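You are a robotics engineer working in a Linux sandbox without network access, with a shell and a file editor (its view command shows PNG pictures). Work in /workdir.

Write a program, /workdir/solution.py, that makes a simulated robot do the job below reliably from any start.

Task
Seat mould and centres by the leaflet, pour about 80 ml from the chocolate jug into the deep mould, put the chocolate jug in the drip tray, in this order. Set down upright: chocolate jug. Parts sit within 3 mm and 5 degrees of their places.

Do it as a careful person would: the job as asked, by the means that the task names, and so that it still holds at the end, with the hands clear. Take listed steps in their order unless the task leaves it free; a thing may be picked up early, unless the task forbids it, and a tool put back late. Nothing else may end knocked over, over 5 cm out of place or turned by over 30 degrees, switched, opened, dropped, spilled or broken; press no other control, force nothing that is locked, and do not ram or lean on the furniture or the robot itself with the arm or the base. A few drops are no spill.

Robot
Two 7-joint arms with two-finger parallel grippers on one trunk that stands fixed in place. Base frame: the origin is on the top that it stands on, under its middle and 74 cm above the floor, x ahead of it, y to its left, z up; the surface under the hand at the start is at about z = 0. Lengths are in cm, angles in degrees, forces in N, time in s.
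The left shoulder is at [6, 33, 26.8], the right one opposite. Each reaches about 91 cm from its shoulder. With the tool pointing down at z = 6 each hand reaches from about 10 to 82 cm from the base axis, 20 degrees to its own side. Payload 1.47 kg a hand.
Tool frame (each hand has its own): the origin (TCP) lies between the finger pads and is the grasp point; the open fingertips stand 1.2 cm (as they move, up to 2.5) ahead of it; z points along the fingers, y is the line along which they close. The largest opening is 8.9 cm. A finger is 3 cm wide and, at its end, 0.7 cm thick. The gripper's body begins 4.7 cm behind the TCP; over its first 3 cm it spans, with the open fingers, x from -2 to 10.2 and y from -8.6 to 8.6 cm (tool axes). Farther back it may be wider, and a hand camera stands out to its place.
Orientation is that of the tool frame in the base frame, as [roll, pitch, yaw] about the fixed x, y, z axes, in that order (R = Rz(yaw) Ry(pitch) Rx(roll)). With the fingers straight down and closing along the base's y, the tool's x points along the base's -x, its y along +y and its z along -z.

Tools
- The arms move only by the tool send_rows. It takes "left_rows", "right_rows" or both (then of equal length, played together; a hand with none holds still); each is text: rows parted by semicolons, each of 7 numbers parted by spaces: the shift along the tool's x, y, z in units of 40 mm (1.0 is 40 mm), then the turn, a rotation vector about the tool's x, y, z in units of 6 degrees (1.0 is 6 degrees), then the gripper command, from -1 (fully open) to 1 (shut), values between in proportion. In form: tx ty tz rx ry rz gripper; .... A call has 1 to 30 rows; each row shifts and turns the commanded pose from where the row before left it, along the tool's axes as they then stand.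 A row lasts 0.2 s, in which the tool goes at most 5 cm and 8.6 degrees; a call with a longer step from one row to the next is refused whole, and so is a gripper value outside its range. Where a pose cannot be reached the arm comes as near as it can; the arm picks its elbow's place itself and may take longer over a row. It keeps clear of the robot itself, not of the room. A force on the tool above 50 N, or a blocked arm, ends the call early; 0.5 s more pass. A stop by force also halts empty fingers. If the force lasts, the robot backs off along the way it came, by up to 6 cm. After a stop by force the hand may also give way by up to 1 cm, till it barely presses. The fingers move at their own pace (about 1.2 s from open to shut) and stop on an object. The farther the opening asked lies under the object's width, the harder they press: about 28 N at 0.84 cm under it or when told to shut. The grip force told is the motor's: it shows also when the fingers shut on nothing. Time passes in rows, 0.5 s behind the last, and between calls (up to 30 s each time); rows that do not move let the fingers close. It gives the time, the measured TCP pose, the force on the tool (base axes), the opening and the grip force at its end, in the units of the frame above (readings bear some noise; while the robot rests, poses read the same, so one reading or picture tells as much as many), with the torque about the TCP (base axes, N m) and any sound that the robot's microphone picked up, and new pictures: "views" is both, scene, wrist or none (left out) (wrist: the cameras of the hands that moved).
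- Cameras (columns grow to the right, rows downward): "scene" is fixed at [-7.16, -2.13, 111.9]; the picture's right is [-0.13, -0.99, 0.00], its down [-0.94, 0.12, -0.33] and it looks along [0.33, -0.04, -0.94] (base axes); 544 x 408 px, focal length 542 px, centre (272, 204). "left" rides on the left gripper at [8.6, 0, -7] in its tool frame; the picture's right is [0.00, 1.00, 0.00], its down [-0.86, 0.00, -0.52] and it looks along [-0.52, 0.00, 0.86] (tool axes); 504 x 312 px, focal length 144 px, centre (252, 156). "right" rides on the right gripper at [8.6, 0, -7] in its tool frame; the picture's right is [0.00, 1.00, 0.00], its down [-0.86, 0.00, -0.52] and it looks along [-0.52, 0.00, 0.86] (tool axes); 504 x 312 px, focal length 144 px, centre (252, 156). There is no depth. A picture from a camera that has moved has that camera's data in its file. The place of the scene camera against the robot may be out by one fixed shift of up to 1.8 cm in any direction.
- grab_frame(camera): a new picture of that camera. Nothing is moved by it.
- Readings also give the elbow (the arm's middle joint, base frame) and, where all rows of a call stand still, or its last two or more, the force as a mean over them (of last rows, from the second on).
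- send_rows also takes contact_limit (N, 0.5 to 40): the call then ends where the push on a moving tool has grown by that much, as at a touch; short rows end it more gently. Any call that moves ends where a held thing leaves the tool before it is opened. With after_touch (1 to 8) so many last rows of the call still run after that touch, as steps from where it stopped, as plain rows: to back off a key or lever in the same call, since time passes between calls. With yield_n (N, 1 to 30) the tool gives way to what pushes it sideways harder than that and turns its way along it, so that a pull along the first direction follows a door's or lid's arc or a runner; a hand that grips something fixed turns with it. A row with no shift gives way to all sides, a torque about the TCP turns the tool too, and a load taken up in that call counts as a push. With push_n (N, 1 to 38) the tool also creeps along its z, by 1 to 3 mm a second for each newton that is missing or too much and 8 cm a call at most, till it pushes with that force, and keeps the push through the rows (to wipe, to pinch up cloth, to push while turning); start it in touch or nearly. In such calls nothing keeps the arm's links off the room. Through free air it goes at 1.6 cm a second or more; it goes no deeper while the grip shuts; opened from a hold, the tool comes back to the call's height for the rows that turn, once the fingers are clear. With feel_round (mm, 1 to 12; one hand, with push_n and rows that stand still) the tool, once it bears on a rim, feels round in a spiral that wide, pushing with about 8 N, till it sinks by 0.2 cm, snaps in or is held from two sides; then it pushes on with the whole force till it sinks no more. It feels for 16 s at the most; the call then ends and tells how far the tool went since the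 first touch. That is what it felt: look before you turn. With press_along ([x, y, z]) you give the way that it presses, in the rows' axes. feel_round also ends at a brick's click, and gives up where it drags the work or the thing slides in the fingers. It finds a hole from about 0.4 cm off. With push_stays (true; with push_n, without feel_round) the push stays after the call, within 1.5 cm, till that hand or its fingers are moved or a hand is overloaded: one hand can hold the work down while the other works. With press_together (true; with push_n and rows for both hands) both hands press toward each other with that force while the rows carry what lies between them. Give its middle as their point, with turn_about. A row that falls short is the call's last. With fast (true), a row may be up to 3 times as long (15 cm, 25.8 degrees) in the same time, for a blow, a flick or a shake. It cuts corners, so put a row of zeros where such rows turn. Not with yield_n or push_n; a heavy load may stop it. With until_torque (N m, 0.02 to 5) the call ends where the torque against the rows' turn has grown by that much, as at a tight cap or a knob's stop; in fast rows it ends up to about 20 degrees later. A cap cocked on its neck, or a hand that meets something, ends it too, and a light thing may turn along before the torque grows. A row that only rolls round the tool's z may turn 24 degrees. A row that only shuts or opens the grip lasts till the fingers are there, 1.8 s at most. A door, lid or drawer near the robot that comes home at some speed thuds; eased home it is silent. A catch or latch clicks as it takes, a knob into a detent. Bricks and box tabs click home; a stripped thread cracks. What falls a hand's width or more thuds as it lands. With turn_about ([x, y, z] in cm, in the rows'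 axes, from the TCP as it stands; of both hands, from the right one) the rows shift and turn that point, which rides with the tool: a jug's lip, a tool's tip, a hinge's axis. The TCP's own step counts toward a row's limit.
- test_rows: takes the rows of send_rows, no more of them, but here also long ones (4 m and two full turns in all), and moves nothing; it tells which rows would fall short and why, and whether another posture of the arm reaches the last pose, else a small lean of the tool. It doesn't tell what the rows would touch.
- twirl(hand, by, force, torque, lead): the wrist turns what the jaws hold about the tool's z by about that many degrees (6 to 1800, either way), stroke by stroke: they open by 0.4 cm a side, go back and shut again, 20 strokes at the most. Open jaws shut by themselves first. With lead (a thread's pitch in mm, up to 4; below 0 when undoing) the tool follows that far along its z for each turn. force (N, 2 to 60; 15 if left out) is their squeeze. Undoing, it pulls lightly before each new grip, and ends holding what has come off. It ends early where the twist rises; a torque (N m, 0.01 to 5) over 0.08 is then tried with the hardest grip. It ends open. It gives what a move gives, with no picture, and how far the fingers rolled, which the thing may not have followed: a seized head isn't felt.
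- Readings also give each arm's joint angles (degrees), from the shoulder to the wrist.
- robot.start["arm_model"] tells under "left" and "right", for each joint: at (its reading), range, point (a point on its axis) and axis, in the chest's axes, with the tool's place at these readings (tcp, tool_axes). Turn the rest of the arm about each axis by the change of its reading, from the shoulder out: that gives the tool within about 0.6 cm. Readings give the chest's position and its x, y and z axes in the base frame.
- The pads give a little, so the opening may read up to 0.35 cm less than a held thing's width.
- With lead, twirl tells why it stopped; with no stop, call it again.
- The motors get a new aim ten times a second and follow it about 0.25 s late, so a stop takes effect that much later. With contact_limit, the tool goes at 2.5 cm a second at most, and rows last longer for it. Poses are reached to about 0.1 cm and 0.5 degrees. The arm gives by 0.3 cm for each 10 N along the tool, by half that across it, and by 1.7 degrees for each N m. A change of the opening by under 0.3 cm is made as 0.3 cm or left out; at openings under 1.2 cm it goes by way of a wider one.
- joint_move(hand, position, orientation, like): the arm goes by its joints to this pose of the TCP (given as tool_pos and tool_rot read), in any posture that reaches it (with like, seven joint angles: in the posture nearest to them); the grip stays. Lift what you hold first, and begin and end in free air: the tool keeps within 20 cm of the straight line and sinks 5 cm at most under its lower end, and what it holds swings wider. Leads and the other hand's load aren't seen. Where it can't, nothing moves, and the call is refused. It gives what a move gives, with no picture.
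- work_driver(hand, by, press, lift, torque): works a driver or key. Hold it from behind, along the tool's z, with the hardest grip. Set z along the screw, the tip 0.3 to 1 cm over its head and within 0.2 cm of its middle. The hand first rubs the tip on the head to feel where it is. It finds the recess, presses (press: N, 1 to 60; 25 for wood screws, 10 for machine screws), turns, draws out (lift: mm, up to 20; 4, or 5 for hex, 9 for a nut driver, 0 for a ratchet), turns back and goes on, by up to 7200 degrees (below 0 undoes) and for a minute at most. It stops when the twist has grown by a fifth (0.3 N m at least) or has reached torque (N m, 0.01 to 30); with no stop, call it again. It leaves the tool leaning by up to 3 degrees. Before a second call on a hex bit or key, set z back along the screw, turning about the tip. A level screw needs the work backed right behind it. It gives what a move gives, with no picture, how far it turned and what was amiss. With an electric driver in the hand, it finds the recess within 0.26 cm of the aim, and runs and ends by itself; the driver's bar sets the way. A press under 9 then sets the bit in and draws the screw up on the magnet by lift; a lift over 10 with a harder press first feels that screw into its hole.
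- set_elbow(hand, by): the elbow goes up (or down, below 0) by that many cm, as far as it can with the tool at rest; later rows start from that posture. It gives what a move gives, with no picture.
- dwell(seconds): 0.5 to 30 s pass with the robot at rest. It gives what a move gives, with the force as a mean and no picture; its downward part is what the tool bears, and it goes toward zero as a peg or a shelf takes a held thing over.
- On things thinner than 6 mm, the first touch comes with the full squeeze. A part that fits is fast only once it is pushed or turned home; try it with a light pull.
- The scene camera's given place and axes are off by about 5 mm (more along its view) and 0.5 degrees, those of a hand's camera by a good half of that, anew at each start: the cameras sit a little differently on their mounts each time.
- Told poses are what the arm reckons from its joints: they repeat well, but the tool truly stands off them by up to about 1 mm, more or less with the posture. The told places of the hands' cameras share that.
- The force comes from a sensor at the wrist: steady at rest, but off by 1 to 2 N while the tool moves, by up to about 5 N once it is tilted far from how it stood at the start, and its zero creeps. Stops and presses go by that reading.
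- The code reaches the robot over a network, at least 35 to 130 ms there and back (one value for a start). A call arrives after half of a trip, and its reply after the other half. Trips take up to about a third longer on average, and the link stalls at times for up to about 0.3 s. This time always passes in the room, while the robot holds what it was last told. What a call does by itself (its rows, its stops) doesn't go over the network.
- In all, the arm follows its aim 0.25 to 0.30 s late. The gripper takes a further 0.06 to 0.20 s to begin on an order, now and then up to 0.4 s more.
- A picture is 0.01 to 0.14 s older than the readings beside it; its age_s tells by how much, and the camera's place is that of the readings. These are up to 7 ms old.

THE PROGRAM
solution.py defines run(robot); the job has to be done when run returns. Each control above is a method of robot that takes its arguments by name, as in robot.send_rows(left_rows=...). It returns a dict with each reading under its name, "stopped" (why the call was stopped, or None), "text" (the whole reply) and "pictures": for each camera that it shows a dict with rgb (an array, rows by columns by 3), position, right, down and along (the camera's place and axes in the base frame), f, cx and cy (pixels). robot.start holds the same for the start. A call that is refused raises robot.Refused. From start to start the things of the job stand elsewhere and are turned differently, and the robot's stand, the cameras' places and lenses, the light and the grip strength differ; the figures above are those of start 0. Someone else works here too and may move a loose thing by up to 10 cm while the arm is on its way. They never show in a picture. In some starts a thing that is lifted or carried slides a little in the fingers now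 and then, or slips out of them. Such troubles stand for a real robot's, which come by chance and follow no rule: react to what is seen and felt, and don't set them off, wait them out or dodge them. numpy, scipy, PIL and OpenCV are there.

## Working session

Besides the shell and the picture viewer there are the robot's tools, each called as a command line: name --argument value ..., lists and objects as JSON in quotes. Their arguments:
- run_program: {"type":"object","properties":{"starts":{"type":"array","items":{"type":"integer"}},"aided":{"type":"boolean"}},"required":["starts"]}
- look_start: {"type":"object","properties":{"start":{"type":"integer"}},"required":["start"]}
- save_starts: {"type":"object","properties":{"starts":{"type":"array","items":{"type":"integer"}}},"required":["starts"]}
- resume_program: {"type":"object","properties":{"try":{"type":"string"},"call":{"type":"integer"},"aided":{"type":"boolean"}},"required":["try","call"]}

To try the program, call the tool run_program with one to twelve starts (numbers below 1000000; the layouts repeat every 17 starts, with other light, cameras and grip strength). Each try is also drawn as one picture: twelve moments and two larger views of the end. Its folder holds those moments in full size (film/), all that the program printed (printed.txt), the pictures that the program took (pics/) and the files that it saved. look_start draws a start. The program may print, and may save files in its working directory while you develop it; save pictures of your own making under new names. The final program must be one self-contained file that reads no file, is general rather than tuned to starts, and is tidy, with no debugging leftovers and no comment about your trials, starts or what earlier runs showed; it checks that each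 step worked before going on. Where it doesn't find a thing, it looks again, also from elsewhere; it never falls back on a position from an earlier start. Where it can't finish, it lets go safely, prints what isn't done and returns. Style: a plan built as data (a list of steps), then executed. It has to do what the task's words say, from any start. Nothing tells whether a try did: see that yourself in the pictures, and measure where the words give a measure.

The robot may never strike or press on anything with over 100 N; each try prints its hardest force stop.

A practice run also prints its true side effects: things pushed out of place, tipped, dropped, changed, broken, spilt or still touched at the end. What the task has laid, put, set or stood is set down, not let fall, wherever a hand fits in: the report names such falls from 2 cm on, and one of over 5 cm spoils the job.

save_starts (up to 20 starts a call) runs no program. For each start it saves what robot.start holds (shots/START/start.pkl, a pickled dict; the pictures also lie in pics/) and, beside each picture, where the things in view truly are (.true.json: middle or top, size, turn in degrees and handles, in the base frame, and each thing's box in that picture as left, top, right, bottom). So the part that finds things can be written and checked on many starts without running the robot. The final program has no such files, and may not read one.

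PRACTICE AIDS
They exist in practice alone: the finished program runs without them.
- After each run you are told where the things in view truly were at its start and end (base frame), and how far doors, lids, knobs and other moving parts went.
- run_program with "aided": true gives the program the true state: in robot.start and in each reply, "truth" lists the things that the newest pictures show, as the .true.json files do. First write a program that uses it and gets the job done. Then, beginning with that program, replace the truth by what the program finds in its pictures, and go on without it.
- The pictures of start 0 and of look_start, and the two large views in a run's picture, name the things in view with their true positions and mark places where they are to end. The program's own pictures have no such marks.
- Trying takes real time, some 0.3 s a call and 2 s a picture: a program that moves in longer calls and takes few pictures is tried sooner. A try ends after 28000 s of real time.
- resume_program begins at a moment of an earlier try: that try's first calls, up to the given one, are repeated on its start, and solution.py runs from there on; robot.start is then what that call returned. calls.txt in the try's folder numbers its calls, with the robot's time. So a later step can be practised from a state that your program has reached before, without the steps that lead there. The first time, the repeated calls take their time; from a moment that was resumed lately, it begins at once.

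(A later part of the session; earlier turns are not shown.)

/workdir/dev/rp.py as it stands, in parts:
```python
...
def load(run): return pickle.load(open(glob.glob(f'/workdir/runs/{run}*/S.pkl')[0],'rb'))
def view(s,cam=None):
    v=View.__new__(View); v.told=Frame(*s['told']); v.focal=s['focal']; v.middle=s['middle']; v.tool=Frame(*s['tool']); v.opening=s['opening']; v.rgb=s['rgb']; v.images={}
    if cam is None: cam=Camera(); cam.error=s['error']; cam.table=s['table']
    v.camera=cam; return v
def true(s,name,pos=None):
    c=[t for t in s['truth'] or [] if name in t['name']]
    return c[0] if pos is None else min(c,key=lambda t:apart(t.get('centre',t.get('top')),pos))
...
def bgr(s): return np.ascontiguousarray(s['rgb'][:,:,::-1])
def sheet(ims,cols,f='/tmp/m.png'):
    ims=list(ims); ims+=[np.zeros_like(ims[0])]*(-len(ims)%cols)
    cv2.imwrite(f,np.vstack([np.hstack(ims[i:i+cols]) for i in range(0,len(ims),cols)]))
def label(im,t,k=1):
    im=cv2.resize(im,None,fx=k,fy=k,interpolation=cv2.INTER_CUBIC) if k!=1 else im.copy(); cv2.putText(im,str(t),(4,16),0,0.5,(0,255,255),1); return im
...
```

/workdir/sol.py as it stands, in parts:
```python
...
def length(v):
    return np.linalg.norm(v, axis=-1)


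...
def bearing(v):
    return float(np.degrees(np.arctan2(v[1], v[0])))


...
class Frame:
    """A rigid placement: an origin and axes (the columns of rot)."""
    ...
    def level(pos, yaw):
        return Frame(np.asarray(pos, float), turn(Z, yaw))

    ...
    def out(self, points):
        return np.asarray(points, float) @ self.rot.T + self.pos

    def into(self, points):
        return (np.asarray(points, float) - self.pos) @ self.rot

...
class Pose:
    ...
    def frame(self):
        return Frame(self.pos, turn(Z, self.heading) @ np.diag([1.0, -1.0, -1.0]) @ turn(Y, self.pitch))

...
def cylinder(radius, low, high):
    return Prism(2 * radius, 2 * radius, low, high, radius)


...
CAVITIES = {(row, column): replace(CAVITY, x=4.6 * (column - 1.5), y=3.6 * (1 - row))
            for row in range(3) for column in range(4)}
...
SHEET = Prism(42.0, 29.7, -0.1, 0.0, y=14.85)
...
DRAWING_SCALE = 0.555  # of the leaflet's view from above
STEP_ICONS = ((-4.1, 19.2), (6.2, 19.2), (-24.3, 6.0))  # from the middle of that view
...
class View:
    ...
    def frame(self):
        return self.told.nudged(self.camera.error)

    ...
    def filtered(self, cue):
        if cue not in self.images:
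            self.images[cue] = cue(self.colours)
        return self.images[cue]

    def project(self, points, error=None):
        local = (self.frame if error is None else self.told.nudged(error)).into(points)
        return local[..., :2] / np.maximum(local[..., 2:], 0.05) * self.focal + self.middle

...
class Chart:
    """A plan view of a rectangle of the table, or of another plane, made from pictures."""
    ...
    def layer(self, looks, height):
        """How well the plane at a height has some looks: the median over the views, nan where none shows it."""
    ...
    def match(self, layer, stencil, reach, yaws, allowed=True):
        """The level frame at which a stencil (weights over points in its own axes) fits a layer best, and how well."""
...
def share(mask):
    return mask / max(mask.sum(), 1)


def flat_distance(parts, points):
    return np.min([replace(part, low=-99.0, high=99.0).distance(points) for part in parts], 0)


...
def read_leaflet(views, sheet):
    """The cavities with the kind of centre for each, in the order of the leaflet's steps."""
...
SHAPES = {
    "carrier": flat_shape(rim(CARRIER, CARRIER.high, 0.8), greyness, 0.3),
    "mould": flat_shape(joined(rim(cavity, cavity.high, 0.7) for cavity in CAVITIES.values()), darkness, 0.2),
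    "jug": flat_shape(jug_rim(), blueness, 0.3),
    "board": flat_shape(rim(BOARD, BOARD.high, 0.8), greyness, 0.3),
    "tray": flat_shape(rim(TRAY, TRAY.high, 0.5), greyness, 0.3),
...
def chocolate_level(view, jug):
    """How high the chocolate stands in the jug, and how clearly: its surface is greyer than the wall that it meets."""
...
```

View /tmp/m.png

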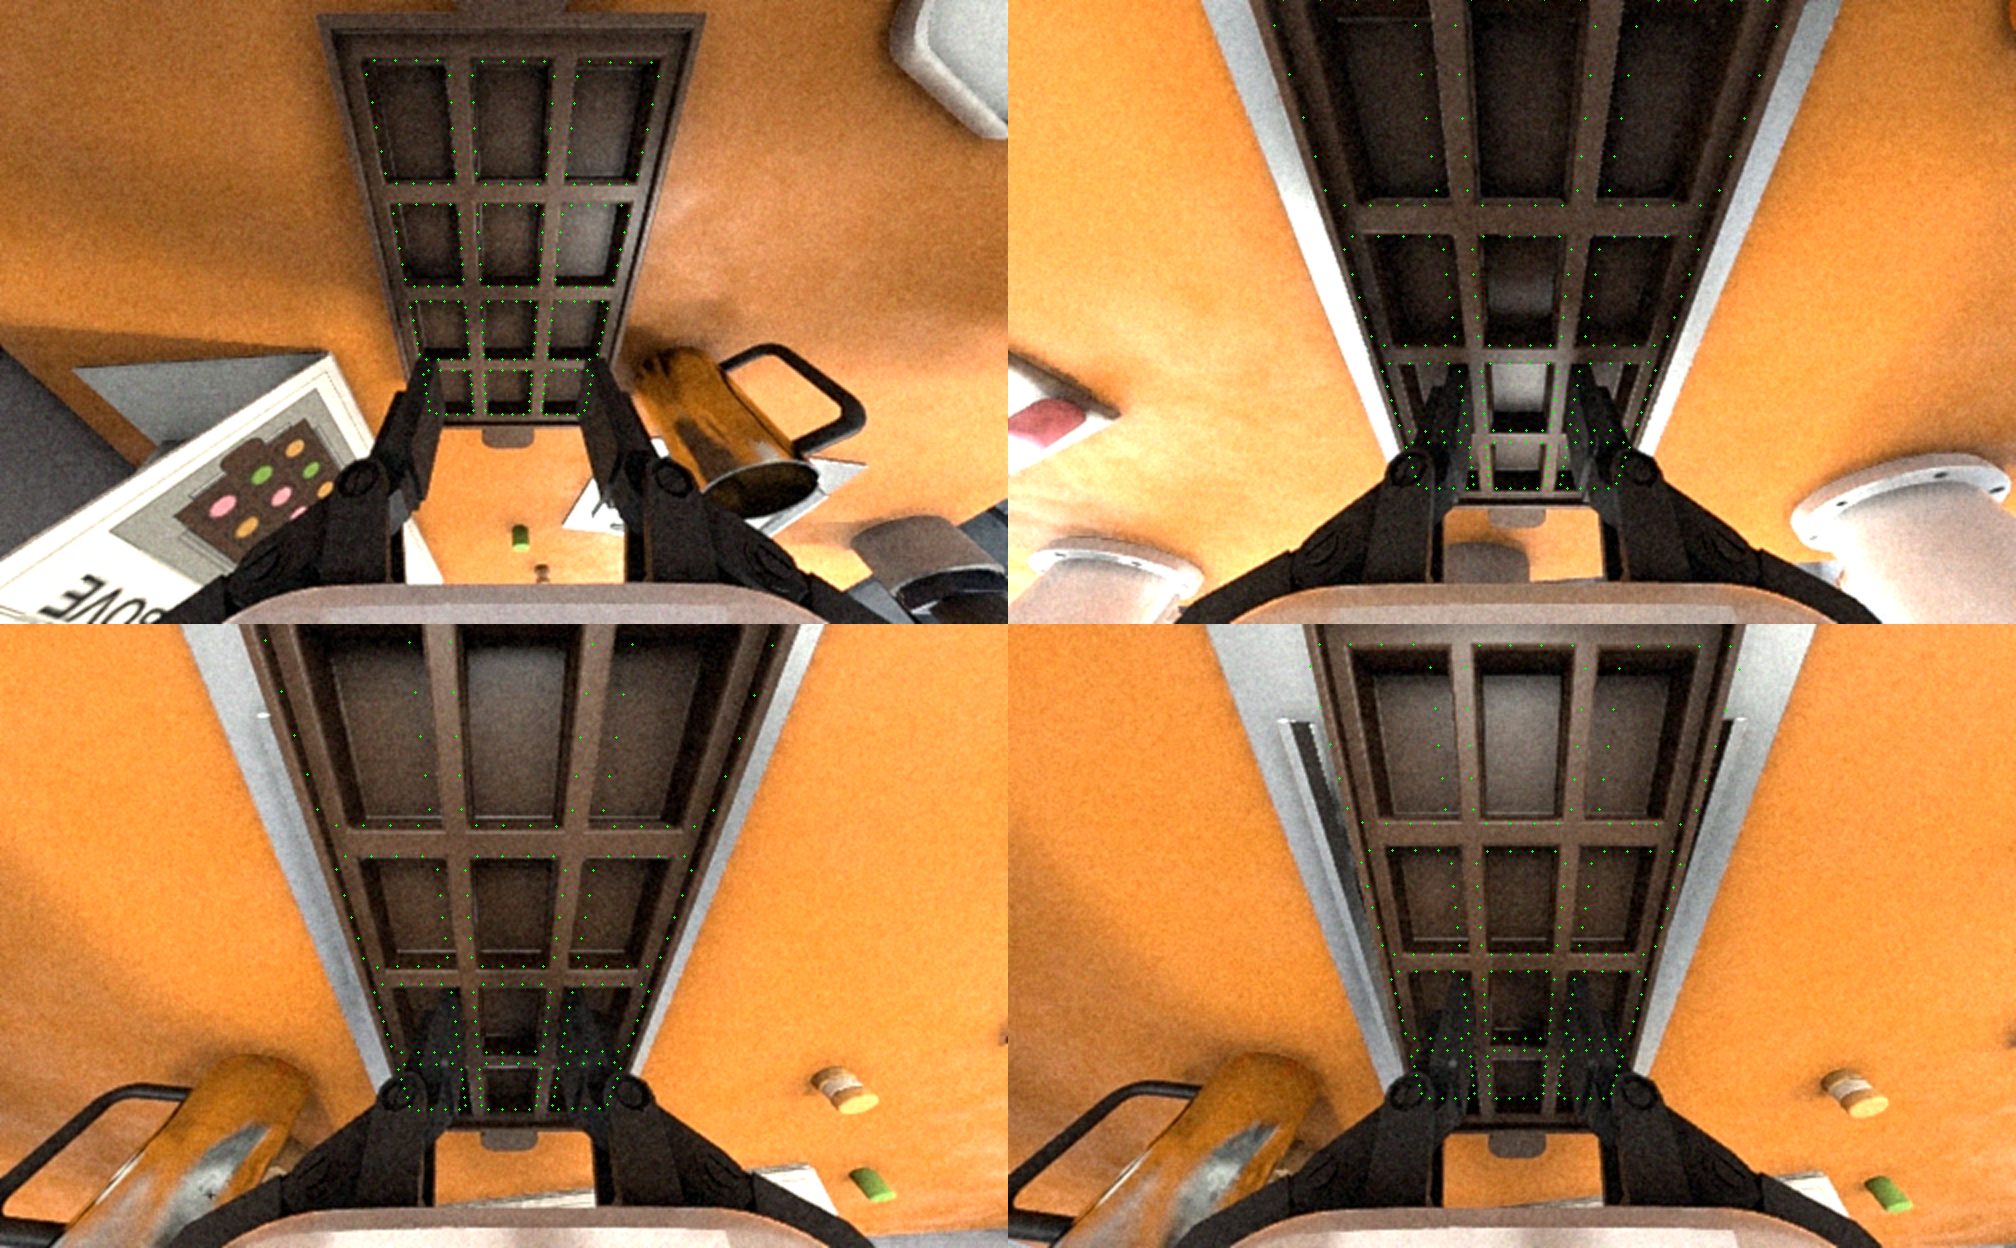

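```bash
cd /workdir && cat > /tmp/o.py <<'E'
from rp import *
ims=[]
for run,ids in (('026_start205',(15,17,18,24)),('026_start204',(16,18,19,20))):
  S=load(run)
  for i in ids:
    s=S[i]; v=view(s); t=true(s,'deep mould'); c=np.array(t['centre']); print(i,s['tag'],t,v.frame.pos,v.focal)
    F=Frame.level(c-[0,0,0.95],t['yaw'])
    k=40
    P=np.stack(np.meshgrid(np.arange(-7,7,1/k),np.arange(-11,11,1/k),[1.5]),-1)[:,:,0][...,[1,0,2]]
    px=v.project(F.out(P)).astype(np.float32)
    im=cv2.remap(np.clip(bgr(s).astype(float)*2.5,0,255).astype(np.uint8),px,None,cv2.INTER_CUBIC)
    for p in SHAPES['mould'].edges(None)[0]: cv2.circle(im,(int((p[1]+7)*k),int((p[0]+11)*k)),2,(0,255,0),-1)
    ims.append(im)
sheet(ims,4)
E
./py /tmp/o.py
```

```text
15 observe<locate<seat_mould {'name': 'deep mould', 'centre': [48.8, -34.0, 3.0], 'size': [23.8, 12.0, 1.9], 'yaw': -89.0, 'tilt': 0, 'foot_top_z': [2.0, 3.9]} [ 49.09 -34.36  24.51] 143.5
17 seat_mould<carry_out<carry_out {'name': 'deep mould', 'centre': [48.8, -34.0, 3.0], 'size': [23.8, 12.0, 1.9], 'yaw': -89.0, 'tilt': 0, 'foot_top_z': [2.0, 3.9]} [ 49.26 -40.56  16.14] 143.5
18 measure_hold<seat_mould<carry_out {'name': 'deep mould', 'centre': [48.7, -34.0, 5.0], 'size': [23.8, 12.0, 1.9], 'yaw': -89.0, 'tilt': 0, 'foot_top_z': [4.1, 6.0]} [ 49.24 -40.52  13.47] 143.5
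24 measure_hold<seat_mould<carry_out {'name': 'deep mould', 'centre': [27.9, -8.4, 2.9], 'size': [23.8, 12.0, 1.9], 'yaw': -10.0, 'tilt': 1, 'foot_top_z': [1.8, 4.0]} [21.44 -7.68 11.29] 143.5
16 observe<locate<seat_mould {'name': 'deep mould', 'centre': [46.6, -37.2, 3.0], 'size': [23.8, 12.0, 1.9], 'yaw': -82.0, 'tilt': 0, 'foot_top_z': [2.0, 3.9]} [ 46.46 -37.4   25.03] 143.5
18 seat_mould<carry_out<carry_out {'name': 'deep mould', 'centre': [46.6, -37.2, 3.0], 'size': [23.8, 12.0, 1.9], 'yaw': -82.0, 'tilt': 0, 'foot_top_z': [2.0, 3.9]} [ 47.47 -43.43  16.64] 143.5
19 measure_hold<seat_mould<carry_out {'name': 'deep mould', 'centre': [46.2, -37.3, 5.0], 'size': [23.8, 12.0, 1.9], 'yaw': -83.0, 'tilt': 0, 'foot_top_z': [4.1, 6.0]} [ 47.48 -43.52  13.97] 143.5
20 measure_hold<seat_mould<carry_out {'name': 'deep mould', 'centre': [20.7, -8.3, 2.9], 'size': [23.8, 12.0, 1.9], 'yaw': 9.0, 'tilt': 0, 'foot_top_z': [1.9, 3.9]} [26.97 -6.83 11.82] 143.5
```

View /tmp/m.png

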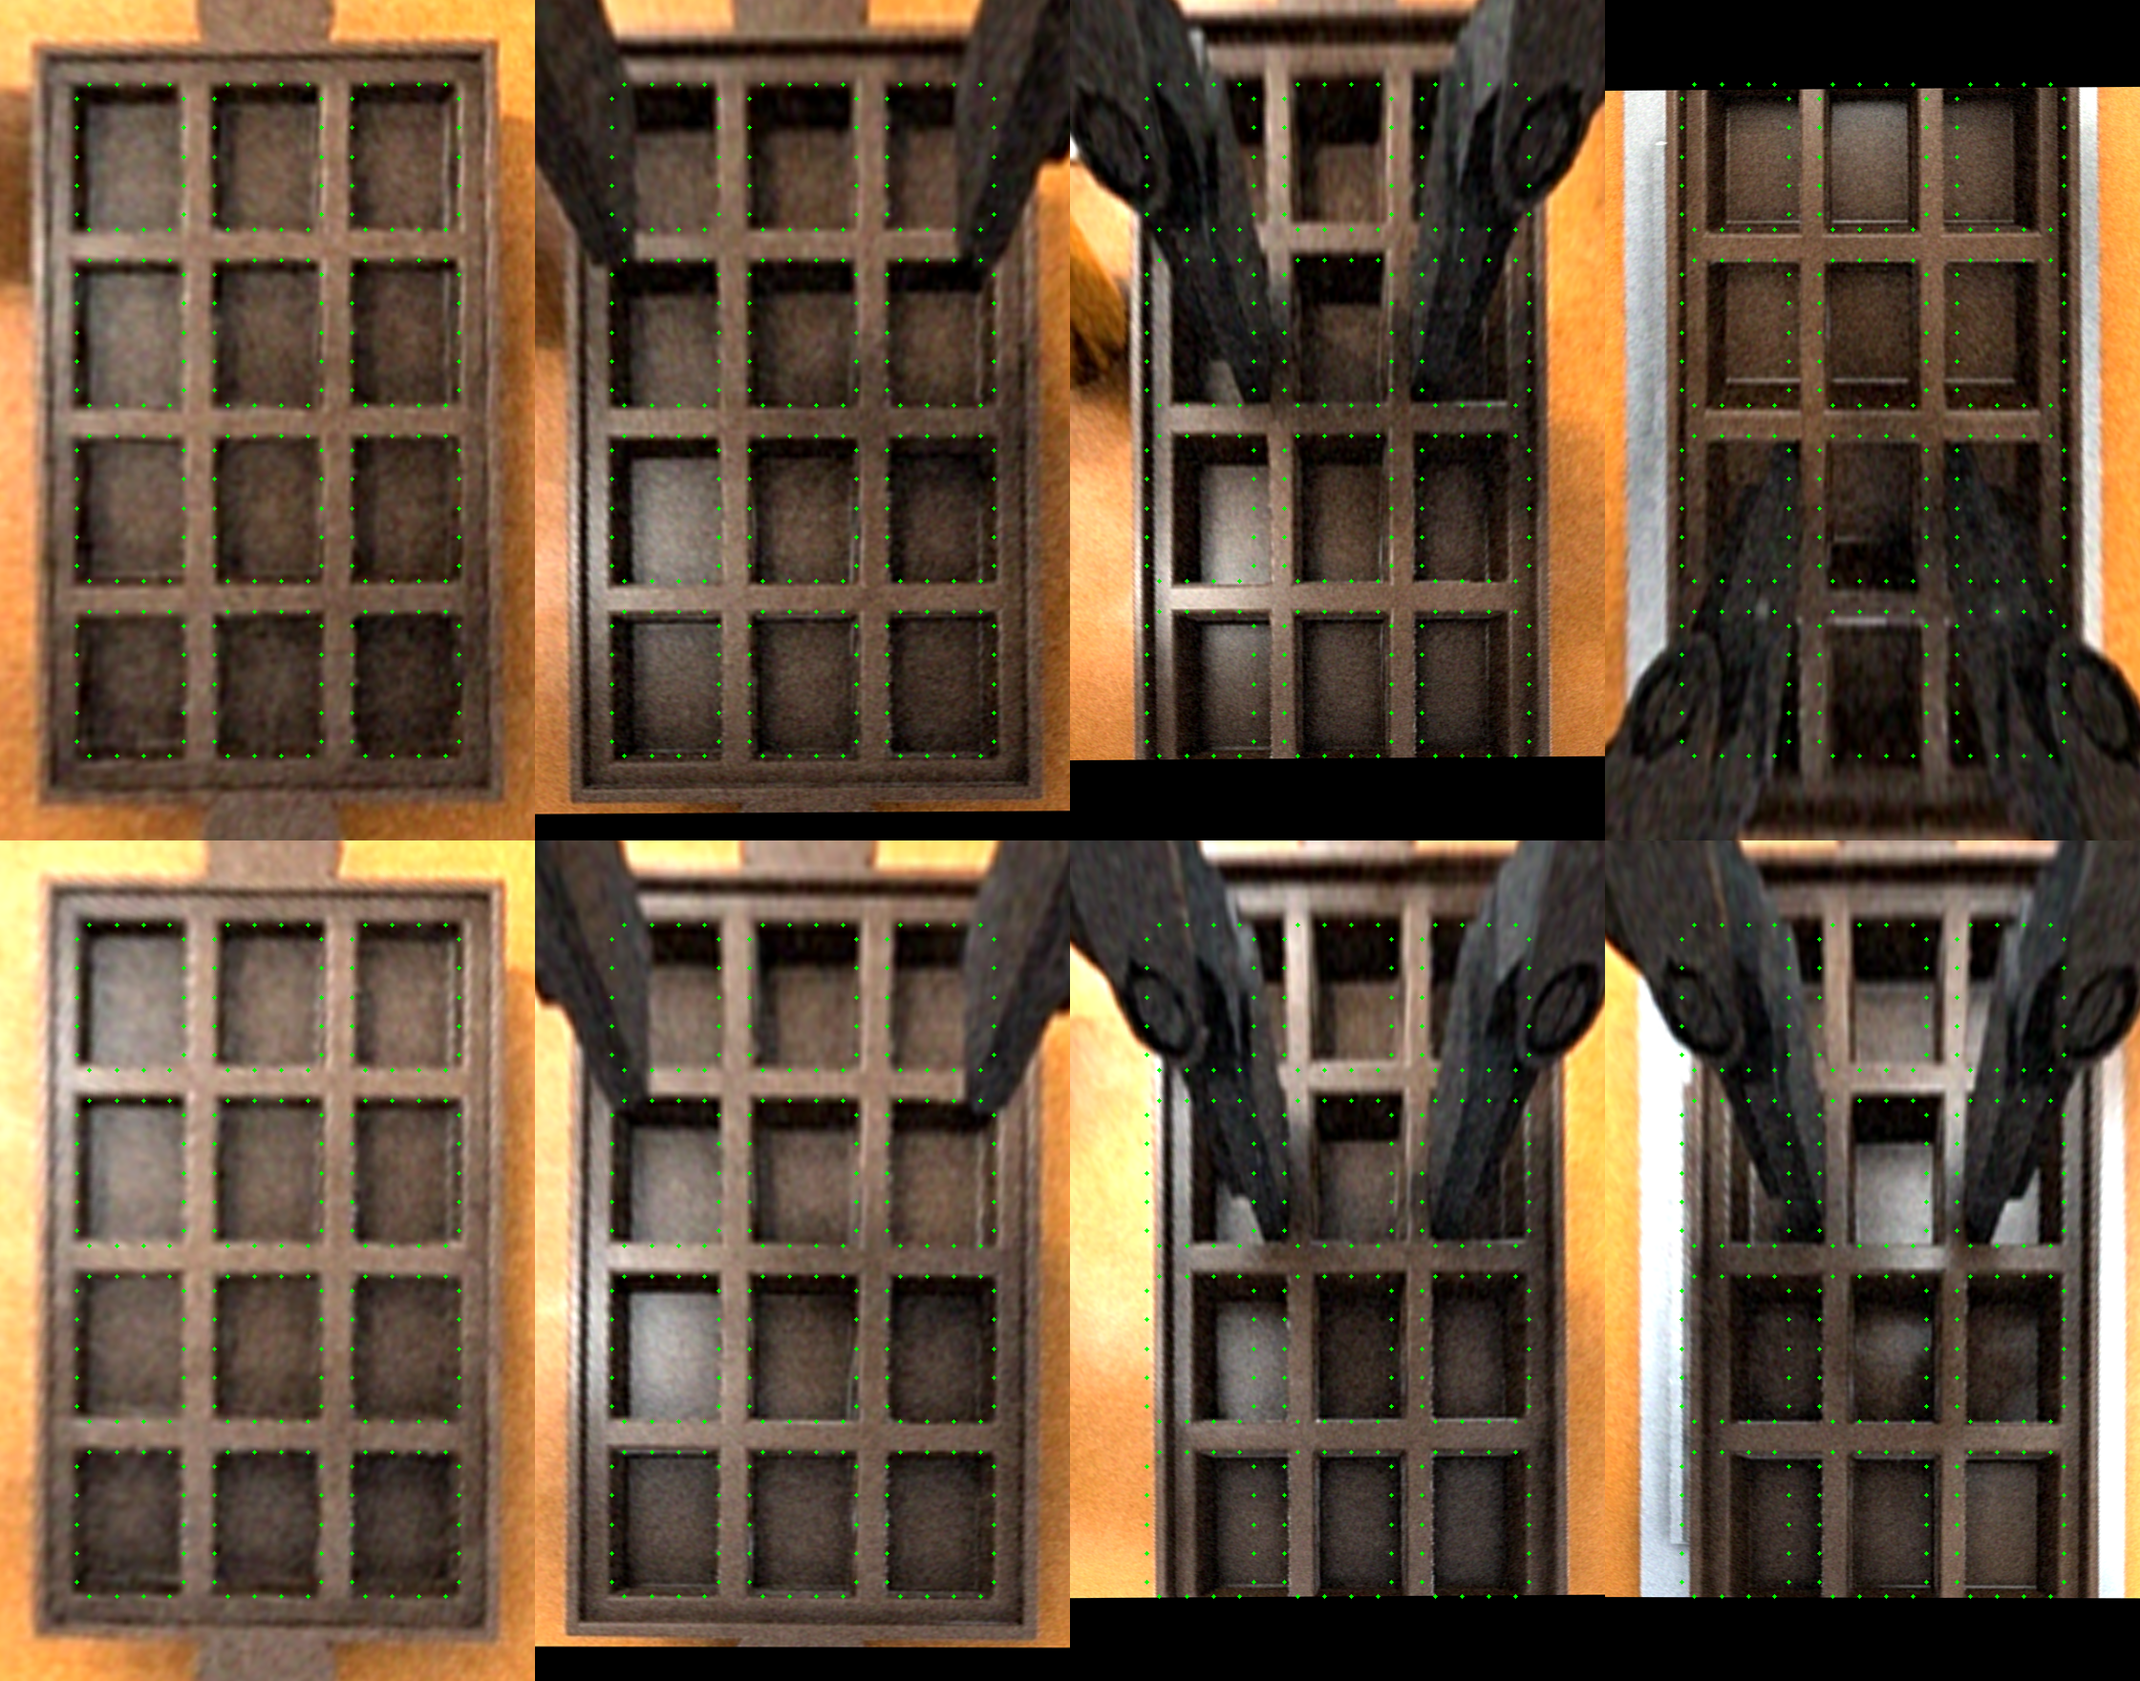

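```bash
cd /workdir
cat > /tmp/l.py <<'E'
from rp import *
import sol
ims=[]
for run in ('026_start206','026_start205','026_start204'):
  S=load(run)
  ids=[i for i,s in enumerate(S) if 'study_leaflet' in s['tag'] and s['tag'].startswith('observe')][:3]
  for i in ids:
    s=S[i]; v=view(s); sh=Frame(*[x for x in s['things'] if x[0]=='leaflet'][0][1:])
    ch=Chart([v],(-SHEET.long/2,0),(SHEET.long/2+2,SHEET.wide),0.12,sh)
    px=v.project(sh.out(ch.points)).astype(np.float32)
    im=cv2.remap(bgr(s),px,None,cv2.INTER_CUBIC)
    try: r=read_leaflet([v],sh); r=''.join(k[1][3] for k in r)
    except Setback as e: r=str(e)[12:]
    ims.append(label(np.ascontiguousarray(np.rot90(im)),f'{run[-3:]} {i} {r}',1.3))
sheet(ims,3)
E
./py /tmp/l.py
```

```text
(no output)
```

View /tmp/m.png

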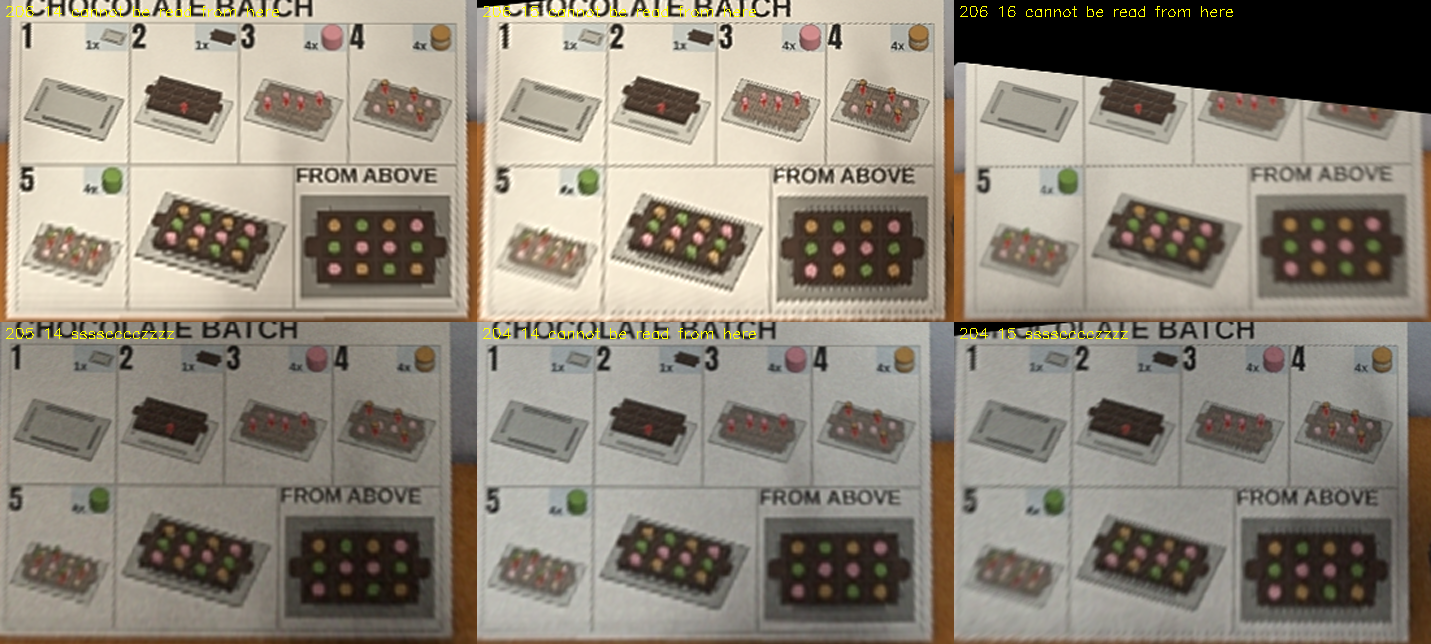

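```bash
cd /workdir && cat > /tmp/l2.py <<'E'
from rp import *
def raw(c): return c
for d in sorted(glob.glob('/workdir/runs/02[16]*')):
  if not os.path.exists(d+'/S.pkl'): continue
  S=load(d.split('/')[-1])
  ids=[i for i,s in enumerate(S) if 'study_leaflet' in s['tag'] and s['tag'].startswith('observe')][:3]
  for i in ids:
    s=S[i]; v=view(s); sh=Frame(*[x for x in s['things'] if x[0]=='leaflet'][0][1:])
    chart=Chart([v],(-SHEET.long/2,0),(SHEET.long/2+2,SHEET.wide),0.12,sh)
    marks = [replace(cylinder(0.4, 0, 0), x=cavity.x * DRAWING_SCALE, y=cavity.y * DRAWING_SCALE) for cavity in CAVITIES.values()]
    def dots(points):
        gap = flat_distance(marks, points)
        return share(gap < 0) - share((gap > 0.4) & (gap < 0.7))
    drawing, contrast = chart.match(chart.layer(brightness, 0.0), dots, 6.5, range(-6, 7, 2))
    rg=chart.layer(lambda c:np.log((c[...,0]+.02)/(c[...,1]+.02)),0); gb=chart.layer(lambda c:np.log((c[...,1]+.02)/(c[...,2]+.02)),0)
    ch=np.stack([rg,gb],-1); ch=np.nan_to_num(ch-np.nanmedian(ch,(0,1))).astype(np.float32)
    out=[]
    for place,size,lee in [((m.x,m.y),.7,.15) for m in marks]+[(p,1.6,2.0) for p in STEP_ICONS]:
        near=length(drawing.into(chart.points)-(*place,0))<lee
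        b=cv2.GaussianBlur(ch,(0,0),size/3/.12)[near]; P=drawing.into(chart.points)[near]
        if not len(b): out.append('none'); continue
        k=length(b).argmax(); out.append(f'{bearing(b[k]):.0f}/{length(b[k]):.2f}'+(f'@{P[k][:2]}' if lee>1 else ''))
    print(d[-12:],i,drawing.pos[:2],drawing.yaw,f'{contrast:.2f}',*out)
E
./py /tmp/l2.py
```

```text
021_start204 14 [12.36  6.84] 0.0 0.81 57/0.41 107/0.47 57/0.41 -13/0.30 107/0.49 -12/0.31 -12/0.31 107/0.46 -12/0.31 55/0.41 106/0.42 57/0.40 -16/0.30@[-3.96 19.44] 63/0.37@[ 6.12 19.68] 115/0.46@[-24.12   6.36]
021_start204 15 [12.36  6.72] 0.0 0.82 58/0.41 108/0.47 58/0.43 -12/0.33 108/0.47 -11/0.32 -11/0.31 107/0.49 -13/0.29 58/0.41 106/0.45 58/0.41 -16/0.31@[-3.96 19.56] 64/0.38@[ 6.12 19.68] 116/0.44@[-24.12   6.36]
021_start205 14 [12.12  7.08] 0.0 0.84 59/0.45 105/0.49 61/0.40 -15/0.30 106/0.46 -15/0.30 -13/0.32 107/0.52 -14/0.31 56/0.42 107/0.46 59/0.42 -16/0.31@[-3.96 19.2 ] 64/0.38@[ 6.   19.44] 114/0.48@[-24.     6.24]
021_start205 15 [12.24  7.08] 0.0 0.85 57/0.41 110/0.49 56/0.41 -15/0.31 109/0.45 -14/0.31 -12/0.32 107/0.47 -15/0.30 58/0.40 108/0.49 57/0.41 -15/0.31@[-3.84 19.32] 63/0.39@[ 6.12 19.56] 114/0.44@[-23.88   6.36]
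021_start205 16 [12.12  6.96] 0.0 0.84 60/0.45 109/0.55 60/0.45 -14/0.30 108/0.51 -13/0.32 -13/0.32 108/0.50 -15/0.32 61/0.45 106/0.50 59/0.42 0/0.00@[-6.  18.6] 0/0.00@[ 4.2 19.2] 113/0.53@[-24.     6.24]
026_start204 14 [12.36  6.84] 0.0 0.82 57/0.42 107/0.46 59/0.40 -13/0.30 106/0.47 -13/0.31 -12/0.32 110/0.49 -10/0.30 56/0.42 107/0.46 60/0.40 -16/0.30@[-3.96 19.44] 64/0.37@[ 6.   19.68] 115/0.46@[-24.12   6.24]
026_start204 15 [12.36  6.72] 0.0 0.82 58/0.41 108/0.47 58/0.43 -12/0.33 109/0.46 -11/0.32 -12/0.31 107/0.49 -12/0.29 58/0.41 107/0.46 57/0.42 -16/0.31@[-3.84 19.56] 64/0.38@[ 6.12 19.8 ] 116/0.44@[-24.12   6.36]
026_start205 14 [12.12  6.96] 0.0 0.84 61/0.42 110/0.49 59/0.42 -14/0.30 107/0.48 -12/0.31 -8/0.28 107/0.45 -15/0.33 59/0.41 109/0.46 56/0.42 -16/0.31@[-3.96 19.32] 63/0.37@[ 6.   19.56] 114/0.48@[-24.     6.36]
026_start206 14 [13.56  6.84] 0.0 0.85 57/0.39 108/0.45 56/0.40 -13/0.30 107/0.43 -11/0.28 -13/0.29 107/0.43 -14/0.28 56/0.38 107/0.41 56/0.37 -16/0.29@[-3.96 19.44] 63/0.39@[ 6.12 19.68] 112/0.50@[-24.24   6.24]
026_start206 15 [13.56  6.72] 0.0 0.85 58/0.40 107/0.46 56/0.42 -11/0.32 108/0.43 -11/0.30 -9/0.31 105/0.46 -13/0.27 57/0.38 106/0.43 54/0.41 -16/0.29@[-3.84 19.44] 63/0.40@[ 6.12 19.8 ] 113/0.47@[-24.36   6.24]
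026_start206 16 [13.8   6.96] 0.0 0.74 61/0.45 109/0.53 60/0.45 -14/0.32 109/0.53 -13/0.30 -14/0.31 109/0.50 -14/0.30 61/0.44 108/0.50 58/0.43 0/0.00@[-6.  18.6] 0/0.00@[ 4.2 19.2] 114/0.50@[-24.36   6.12]
```

```bash
cd /workdir && sed -n '534,562p;633,690p' runs/026_start205/log.txt | cut -c1-210
```

```text
 629.8 STEP seat a marzipan centre in row 3, place 3 (call 369)
 631.1   #370 joint l [21.15 -7.42  9.63] h-100 p-0 q[68, 5, 2, 135, 0, 40, -30] o2.67 g0.1 F[0.8, 0.5, -0.3]   
 633.8   #371 joint l [29.2  47.54  9.62] h-41 p10 q[-27, -28, -13, 168, 6, 38, -84] o2.67 g0.1 F[0.6, 0.1, 0.0]   
 633.8   #372 look 95 observe<study<_studyw
 633.8     fit standing centre [95] s0.64/24 [34.64 43.06  1.  ] y0.0 t0.0 moved[-0.    0.02  0.  ] true [34.6 43.   1. ] y10.0 t90 d[0.04 0.06]
 639.2   #373 joint l [36.12 33.7   9.68] h99 p30 q[0, -10, 16, 152, -31, 54, 136] o2.67 g0.1 F[0.5, 0.8, 0.2]   
 640.2   #374 joint l [36.12 33.74  5.69] h99 p30 q[-2, -2, 16, 153, -37, 48, 143] o2.67 g0.0 F[0.4, 0.8, 0.3]   
 640.2   #375 look 96 observe<study<_studyw
 641.4   #376 joint l [36.11 33.75 10.05] h99 p30 q[-1, -10, 16, 152, -30, 55, 136] o2.67 g0.1 F[0.4, 1.6, 0.5]   
 647.4   #377 joint l [28.79 50.37 10.  ] h-51 p30 q[-28, -18, -29, 159, 27, 49, -126] o2.67 g0.1 F[-0.1, 0.0, 0.1]   
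 648.6   #378 joint l [28.77 50.41  5.67] h-51 p30 q[-44, -7, -10, 159, 41, 45, -139] o2.67 g0.0 F[0.1, 0.0, -0.4]   
 648.6   #379 look 97 observe<study<_studyw
 648.6     studied marzipan [34.63 43.07  1.  ] tilt 90 axis 100 true [34.6 43.   1. ] y10.0 t90 d[0.03 0.07] 12
 651.4   #380 send_ l [28.76 50.38  5.66] h-51 p30 q o3.37 g0.0 F[-0.2, 0.1, -0.1]   grip<pick_centre<restage
 652.5   #381 joint l [28.8  50.41 10.09] h-51 p30 q[-39, -17, -17, 158, 31, 51, -129] o3.37 g0.0 F[0.3, 0.3, 0.1]   
 657.2   #382 joint l [34.57 43.63 10.  ] h99 p0 q[-33, -20, 14, 160, 7, 40, 74] o3.37 g0.0 F[1.0, 0.2, -0.1]   
 658.2   #383 joint l [34.58 43.63  6.99] h99 p0 q[-24, -14, 4, 162, 2, 32, 78] o3.37 g0.0 F[1.1, 0.3, -0.2]   
 658.2   #384 look 98 pick_centre<restage<seat_centre
 658.2     fit centre [98] s0.83/52 [34.53 42.93  1.  ] y99.6 t90.0 moved[-0.09 -0.14  0.  ] true [34.6 43.   1. ] y10.0 t90 d[-0.07 -0.07]
 662.4   #385 send_ l [34.46 43.53  3.04] h100 p-0 q o3.37 g0.0 F[0.8, 0.6, -0.4]   play<feel<pick_centre
 662.4   #386 look 99 see_centre_in_hand<pick_centre<restage
 662.4     fit centre [99] s0.90/51 [34.53 42.92  1.  ] y99.6 t90.0 moved[-0.   -0.01  0.  ] true [34.6 43.   1. ] y10.0 t90 d[-0.07 -0.08]
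 663.7   #387 send_ l [34.47 43.53  3.04] h100 p-0 q o2.05 g2.2 F[0.9, 0.6, -0.3]   grip<pinch<g
 664.8   #388 dwell l [34.47 43.53  3.04] h100 p-0 q o2.05 g2.5 F[0.8, 0.6, -0.2]   
 664.8     pinch marzipan 1.93 2.5
 666.5     TRUTH marzipan centre [34.5 43.   1. ] 90 -> [34.6 42.8  1. ] 180
 666.5   #389 send_ l [34.4  43.5   7.32] h100 p-0 q o1.88 g0.0 F[1.0, 0.6, -0.4] stopped in row 6 (left hand): the held thing left the tool  play<follow<line
 666.5 SETBACK the left arm did not get through: stopped in row 6 (left hand): the held thing left the tool; the commanded pose is now the measured one
 667.5   #390 dwell l [34.41 43.5   7.3 ] h100 p-0 q o1.88 g0.1 F[0.8, 0.3, -0.2]   
 719.8 STEP pour 80 ml into the mould (call 421)
 721.6   #422 joint l [ 26.29 -17.91  15.37] h80 p25 q[92, 41, -28, 75, 5, 89, 146] o2.67 g0.2 F[0.1, 0.5, 0.9]   
 725.2   #423 joint l [ 32.73 -19.52  15.4 ] h-63 p10 q[61, 20, 2, 106, -1, 44, 1] o2.67 g0.1 F[0.8, 0.4, -0.3]   
 725.2   #424 look 108 observe<locate<take_jug
 725.2     fit jug [108] s1.00/160 [ 36.44 -25.75   0.  ] y51.9 t0.0 moved[-0.36 -0.15  0.  ] true [ 35.2 -27.1   4.3] y-128.0 t0 d[1.24 1.35]
 729.0   #425 send_ r [ 48.01 -33.04  36.98] h0 p10 q o8.88 g0.0 F[0.2, -0.2, -0.3]   grip<grip_jug<take_jug
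 730.9   #426 joint l [48.   33.06 37.01] h0 p10 q[7, -19, -6, 116, -2, 73, 2] o2.67 g0.0 F[0.0, 0.2, 0.0]   
 730.9 SETBACK the right arm finds no clear way to [ 36. -26.  13.]
 734.0   #427 joint r [ 29.94 -22.47  15.39] h-26 p10 q[29, -45, 1, 168, -10, 51, 62] o8.88 g0.0 F[0.1, 0.0, 0.0]   
 734.0   #428 look 109 observe<locate<take_jug
 734.0     fit jug [109] s1.00/160 [ 36.32 -25.75   0.  ] y52.2 t0.0 moved[-0.12  0.    0.  ] true [ 35.2 -27.1   4.3] y-128.0 t0 d[1.12 1.35]
 739.0   #429 joint r [ 36.31 -25.77  15.43] h52 p35 q[-35, -9, 12, 154, -121, -43, 57] o8.88 g0.2 F[0.5, 0.0, -0.5]   
 739.9   #430 joint r [ 36.29 -25.71  13.5 ] h52 p35 q[-35, -6, 11, 156, -117, -40, 51] o8.88 g0.0 F[0.6, 0.1, -0.3]   
 739.9   #431 look 110 grip_jug<take_jug<pour
 739.9     fit jug [110] s0.98/160 [ 36.35 -25.83   0.  ] y51.6 t0.0 moved[ 0.03 -0.08  0.  ] true [ 35.2 -27.1   4.3] y-128.0 t0 d[1.15 1.27]
 744.5   #432 send_ r [ 36.43 -25.9    6.51] h52 p35 q o8.88 g0.1 F[0.4, 0.3, -0.5]   play<feel<grip_jug
 744.5   #433 look 111 grip_jug<take_jug<pour
 744.5     fit jug [111] s0.64/150 [ 36.29 -25.88   0.  ] y52.2 t0.0 moved[-0.06 -0.05  0.  ] true [ 35.2 -27.1   4.3] y-128.0 t0 d[1.09 1.22]
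 745.8   #434 send_ r [ 36.33 -25.95   6.5 ] h52 p35 q o8.88 g0.1 F[0.6, 0.3, -0.6]   play<feel<grip_jug
 748.0   #435 send_ r [ 36.3  -25.93   6.51] h52 p35 q o5.54 g27.7 F[0.6, 0.3, -0.5]   grip<grip_jug<take_jug
 748.0   #436 look 112 measure_hold<grip_jug<take_jug
 748.0     fit jug [112] s0.65/72 [ 36.37 -25.93  -0.  ] y52.0 t0.0 moved[ 0.08 -0.05  0.  ] true [ 35.3 -27.1   4.3] y-128.0 t0 d[1.07 1.17]
 749.9   #437 send_ r [ 36.26 -25.91  10.72] h52 p35 q o5.54 g27.6 F[0.4, 0.1, -2.4]   play<follow<line
 757.0   #438 send_ r [27.7  -6.82 10.78] h-27 p35 q o5.54 g27.3 F[-0.3, -0.1, -1.9]   play<follow<carry
 758.4   #439 send_ r [24.82 -6.55 10.73] h-32 p35 q o5.54 g27.8 F[0.3, -0.1, -1.5]   play<follow<carry
 761.0   #440 dwell r [24.84 -6.56 10.68] h-32 p35 q o5.54 g27.8 F[0.2, 0.0, -1.4]   
 761.0   #441 look 113 measure_hold<gauge<g
 761.0     fit jug [113] s0.67/70 [24.88 -6.59  4.14] y-32.5 t0.2 moved[ 0.04  0.02 -0.03] true [23.5 -5.7  8.4] y148.0 t0 d[ 1.38 -0.89]
 761.0   #442 look 114 gauge<g<pour
 761.0     chocolate_level [3.95 0.24]
 761.0     chocolate_level [3.94 0.26]
 761.0     gauge 91.34229832629994
 761.0   #443 look 115 pour<carry_out<carry_out
 761.0     fit mould [115] s0.95/113 [27.8  -8.47  0.55] y170.5 t0.0 moved[-0.15  0.09  0.  ] true [27.9 -8.5  1.5] y-10.0 t0 d[-0.1   0.03]
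 761.0     tilt_keeping 85.02510551527587
 761.0     tilt_keeping 60.43659457768449
 762.4   #444 send_ r [24.68 -6.47 10.74] h-32 p35 q o5.54 g27.9 F[0.4, -0.1, -1.6]   play<follow<line
 766.1   #445 send_ r [24.58 -6.41 10.52] h-32 p-17 q o5.54 g27.3 F[0.2, 0.7, -2.3]   play<follow<pour
 772.5   #446 send_ r [25.87 -7.28  9.04] h-32 p-50 q o5.54 g27.9 F[0.5, 1.7, -2.3]   play<follow<pour
 785.0   #447 dwell r [25.86 -7.28  9.05] h-32 p-50 q o5.54 g27.1 F[0.7, 1.7, -1.8]   
 787.6   #448 send_ r [24.54 -6.45 10.5 ] h-32 p-18 q o5.54 g27.3 F[0.2, 0.6, -1.5]   play<follow<pour
 790.2   #449 dwell r [24.56 -6.44 10.5 ] h-32 p-18 q o5.54 g27.3 F[0.3, 0.6, -1.4]   
 793.8   #450 send_ r [24.62 -6.49 10.73] h-32 p35 q o5.54 g27.9 F[-0.1, -0.2, -0.5]   play<follow<pour
 796.4   #451 dwell r [24.62 -6.5  10.72] h-32 p35 q o5.54 g27.4 F[-0.2, -0.2, -0.4]   
 796.4   #452 look 116 measure_hold<gauge<g
 796.4     fit jug [116] s0.67/70 [24.69 -6.53  4.16] y-32.0 t0.3 moved[-0.02  0.03 -0.02] true [23.3 -5.7  8.4] y148.0 t0 d[ 1.39 -0.83]
 796.4   #453 look 117 gauge<g<pour
 796.4     chocolate_level [0.29 0.24]
 796.4     chocolate_level [0.32 0.23]
 796.4     gauge 4.9213998534952035
 796.4 STEP stand the jug in the drip tray (call 453)
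 804.8   #454 send_ r [ 41.96 -27.74  10.75] h18 p35 q o5.54 g27.6 F[0.3, -0.2, -1.4]   play<follow<carry
 810.6   #455 send_ r [ 27.53 -47.23  10.96] h54 p35 q o5.54 g27.8 F[0.5, 0.4, -1.7]   play<follow<carry
 814.7   #456 send_ r [ 27.49 -47.38   6.92] h55 p35 q o5.54 g27.5 F[0.4, 0.0, -0.2] stopped in row 17 (right hand): TOUCH  play<feel<lower
 816.1   #457 send_ r [ 27.5  -47.38   6.92] h55 p35 q o8.88 g0.1 F[0.7, 0.0, -0.8]   grip<let_go<set_down
 817.4   #458 send_ r [ 27.47 -47.36   7.94] h55 p35 q o8.88 g0.0 F[0.5, 0.2, -1.1]   play<follow<line
 817.4 SETBACK no hand can look at [ 27. -47.   8.]
 817.4 SETBACK no hand can look at [ 27. -47.   8.]
```

```bash
cd /workdir && ./py - <<'E'
from rp import *
S=load('026_start205')
print([t for t in S[116]['truth'] if 'jug' in t['name'] or 'mould' in t['name'] or 'tray' in t['name']])
ims=[label(np.clip(bgr(S[i]).astype(float)*1.8,0,255).astype(np.uint8),i,2) for i in (113,116)]
sheet(ims,2)
E
ls runs/026_start205/film; tail -3 runs/026_start205/calls.txt | cut -c1-200
```

```text
[{'name': 'deep mould', 'centre': [27.9, -8.5, 1.5], 'size': [23.8, 12.0, 1.9], 'yaw': -10.0, 'tilt': 0, 'foot_top_z': [0.5, 2.4]}, {'name': 'chocolate jug', 'centre': [23.3, -5.7, 8.4], 'size': [9.2, 5.7, 8.5], 'yaw': 148.0, 'tilt': 0, 'foot_top_z': [4.1, 12.7]}, {'name': 'drip tray', 'top': [27.5, -47.9, 0.4], 'size': [11.4, 9.4], 'yaw': -114.0}]
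00_0s.png
01_29s.png
02_79s.png
03_103s.png
04_137s.png
05_198s.png
06_252s.png
07_348s.png
08_430s.png
09_540s.png
10_750s.png
11_817s.png
456 814.7 s send_rows
457 816.1 s send_rows
458 817.4 s send_rows
```

View /tmp/m.png

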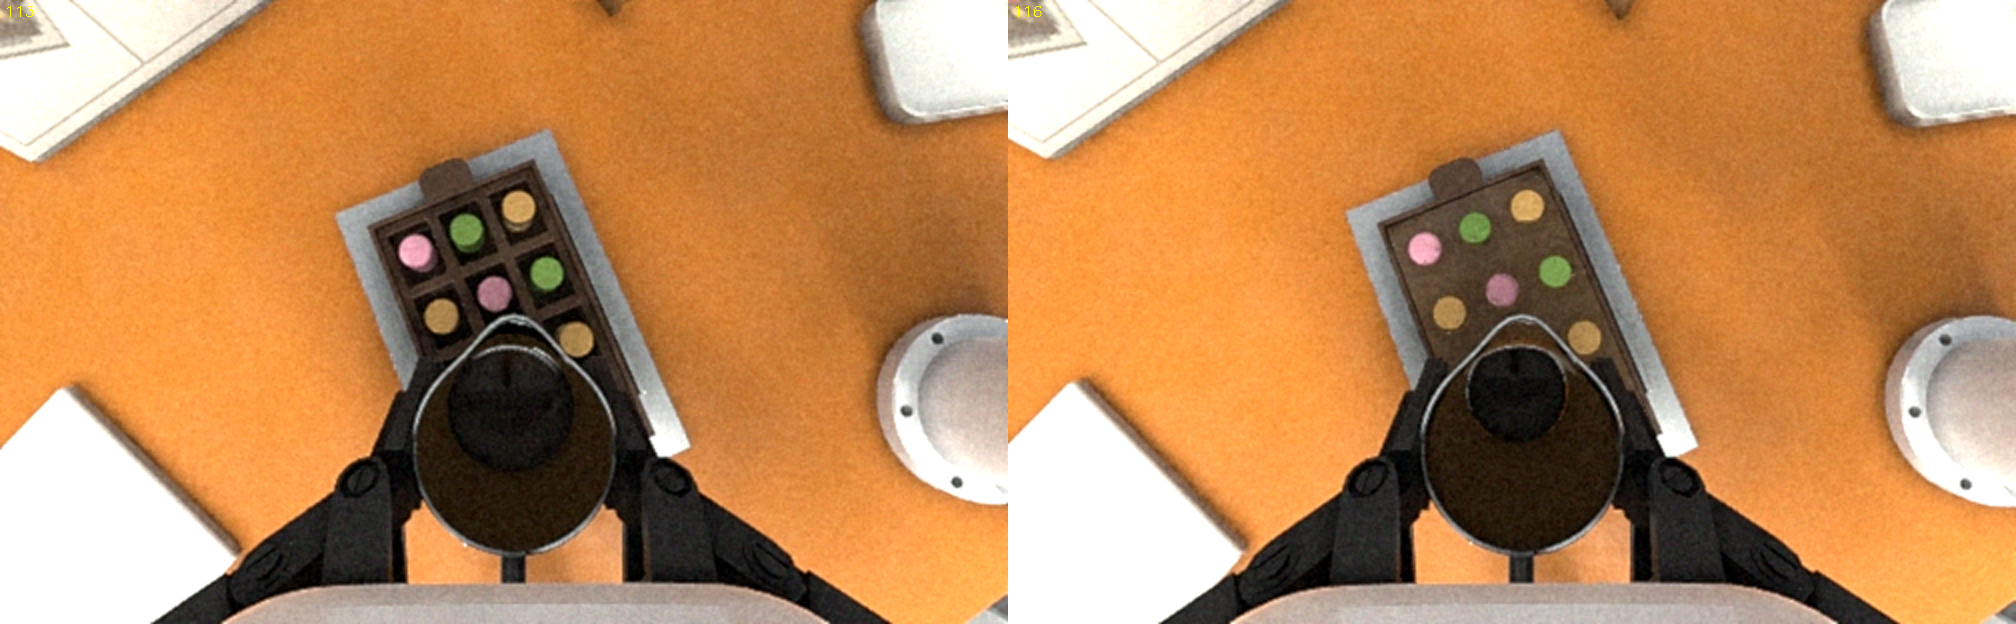

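```bash
cd /workdir && ./py - <<'E'
from rp import *
S=load('026_start205')
ims=[]
for i in (113,114,116,117):
    s=S[i]; v=view(s); J=Frame(*[x for x in S[i+(i in (113,116))]['things'] if x[0]=='jug'][0][1:])
    print(i,J.into(v.frame.pos),chocolate_level(v,J))
    u,w=v.project(J.out([0,0,3.])).round().astype(int)
    im=np.clip(bgr(s).astype(float)*5,0,255).astype(np.uint8)[w-50:w+50,u-50:u+50]
    g=v.filtered(gloss)[w-50:w+50,u-50:u+50]; g=np.clip((g-np.median(g))*150+128,0,255).astype(np.uint8)
    ims+=[label(im,i,5),label(cv2.cvtColor(g,cv2.COLOR_GRAY2BGR),i,5)]
sheet(ims[:2]+ims[4:6],4)
E
```

```text
113 [ 3.33  0.33 16.81] (np.float64(3.9487079952609387), np.float64(0.23943651835277296))
114 [ 3.33  0.33 16.81] (np.float64(3.940589613733543), np.float64(0.25928840574540635))
116 [ 3.33  0.33 16.82] (np.float64(0.29195946041976334), np.float64(0.24474870497908627))
117 [ 3.33  0.33 16.82] (np.float64(0.32232952529421555), np.float64(0.23195296292361434))
```

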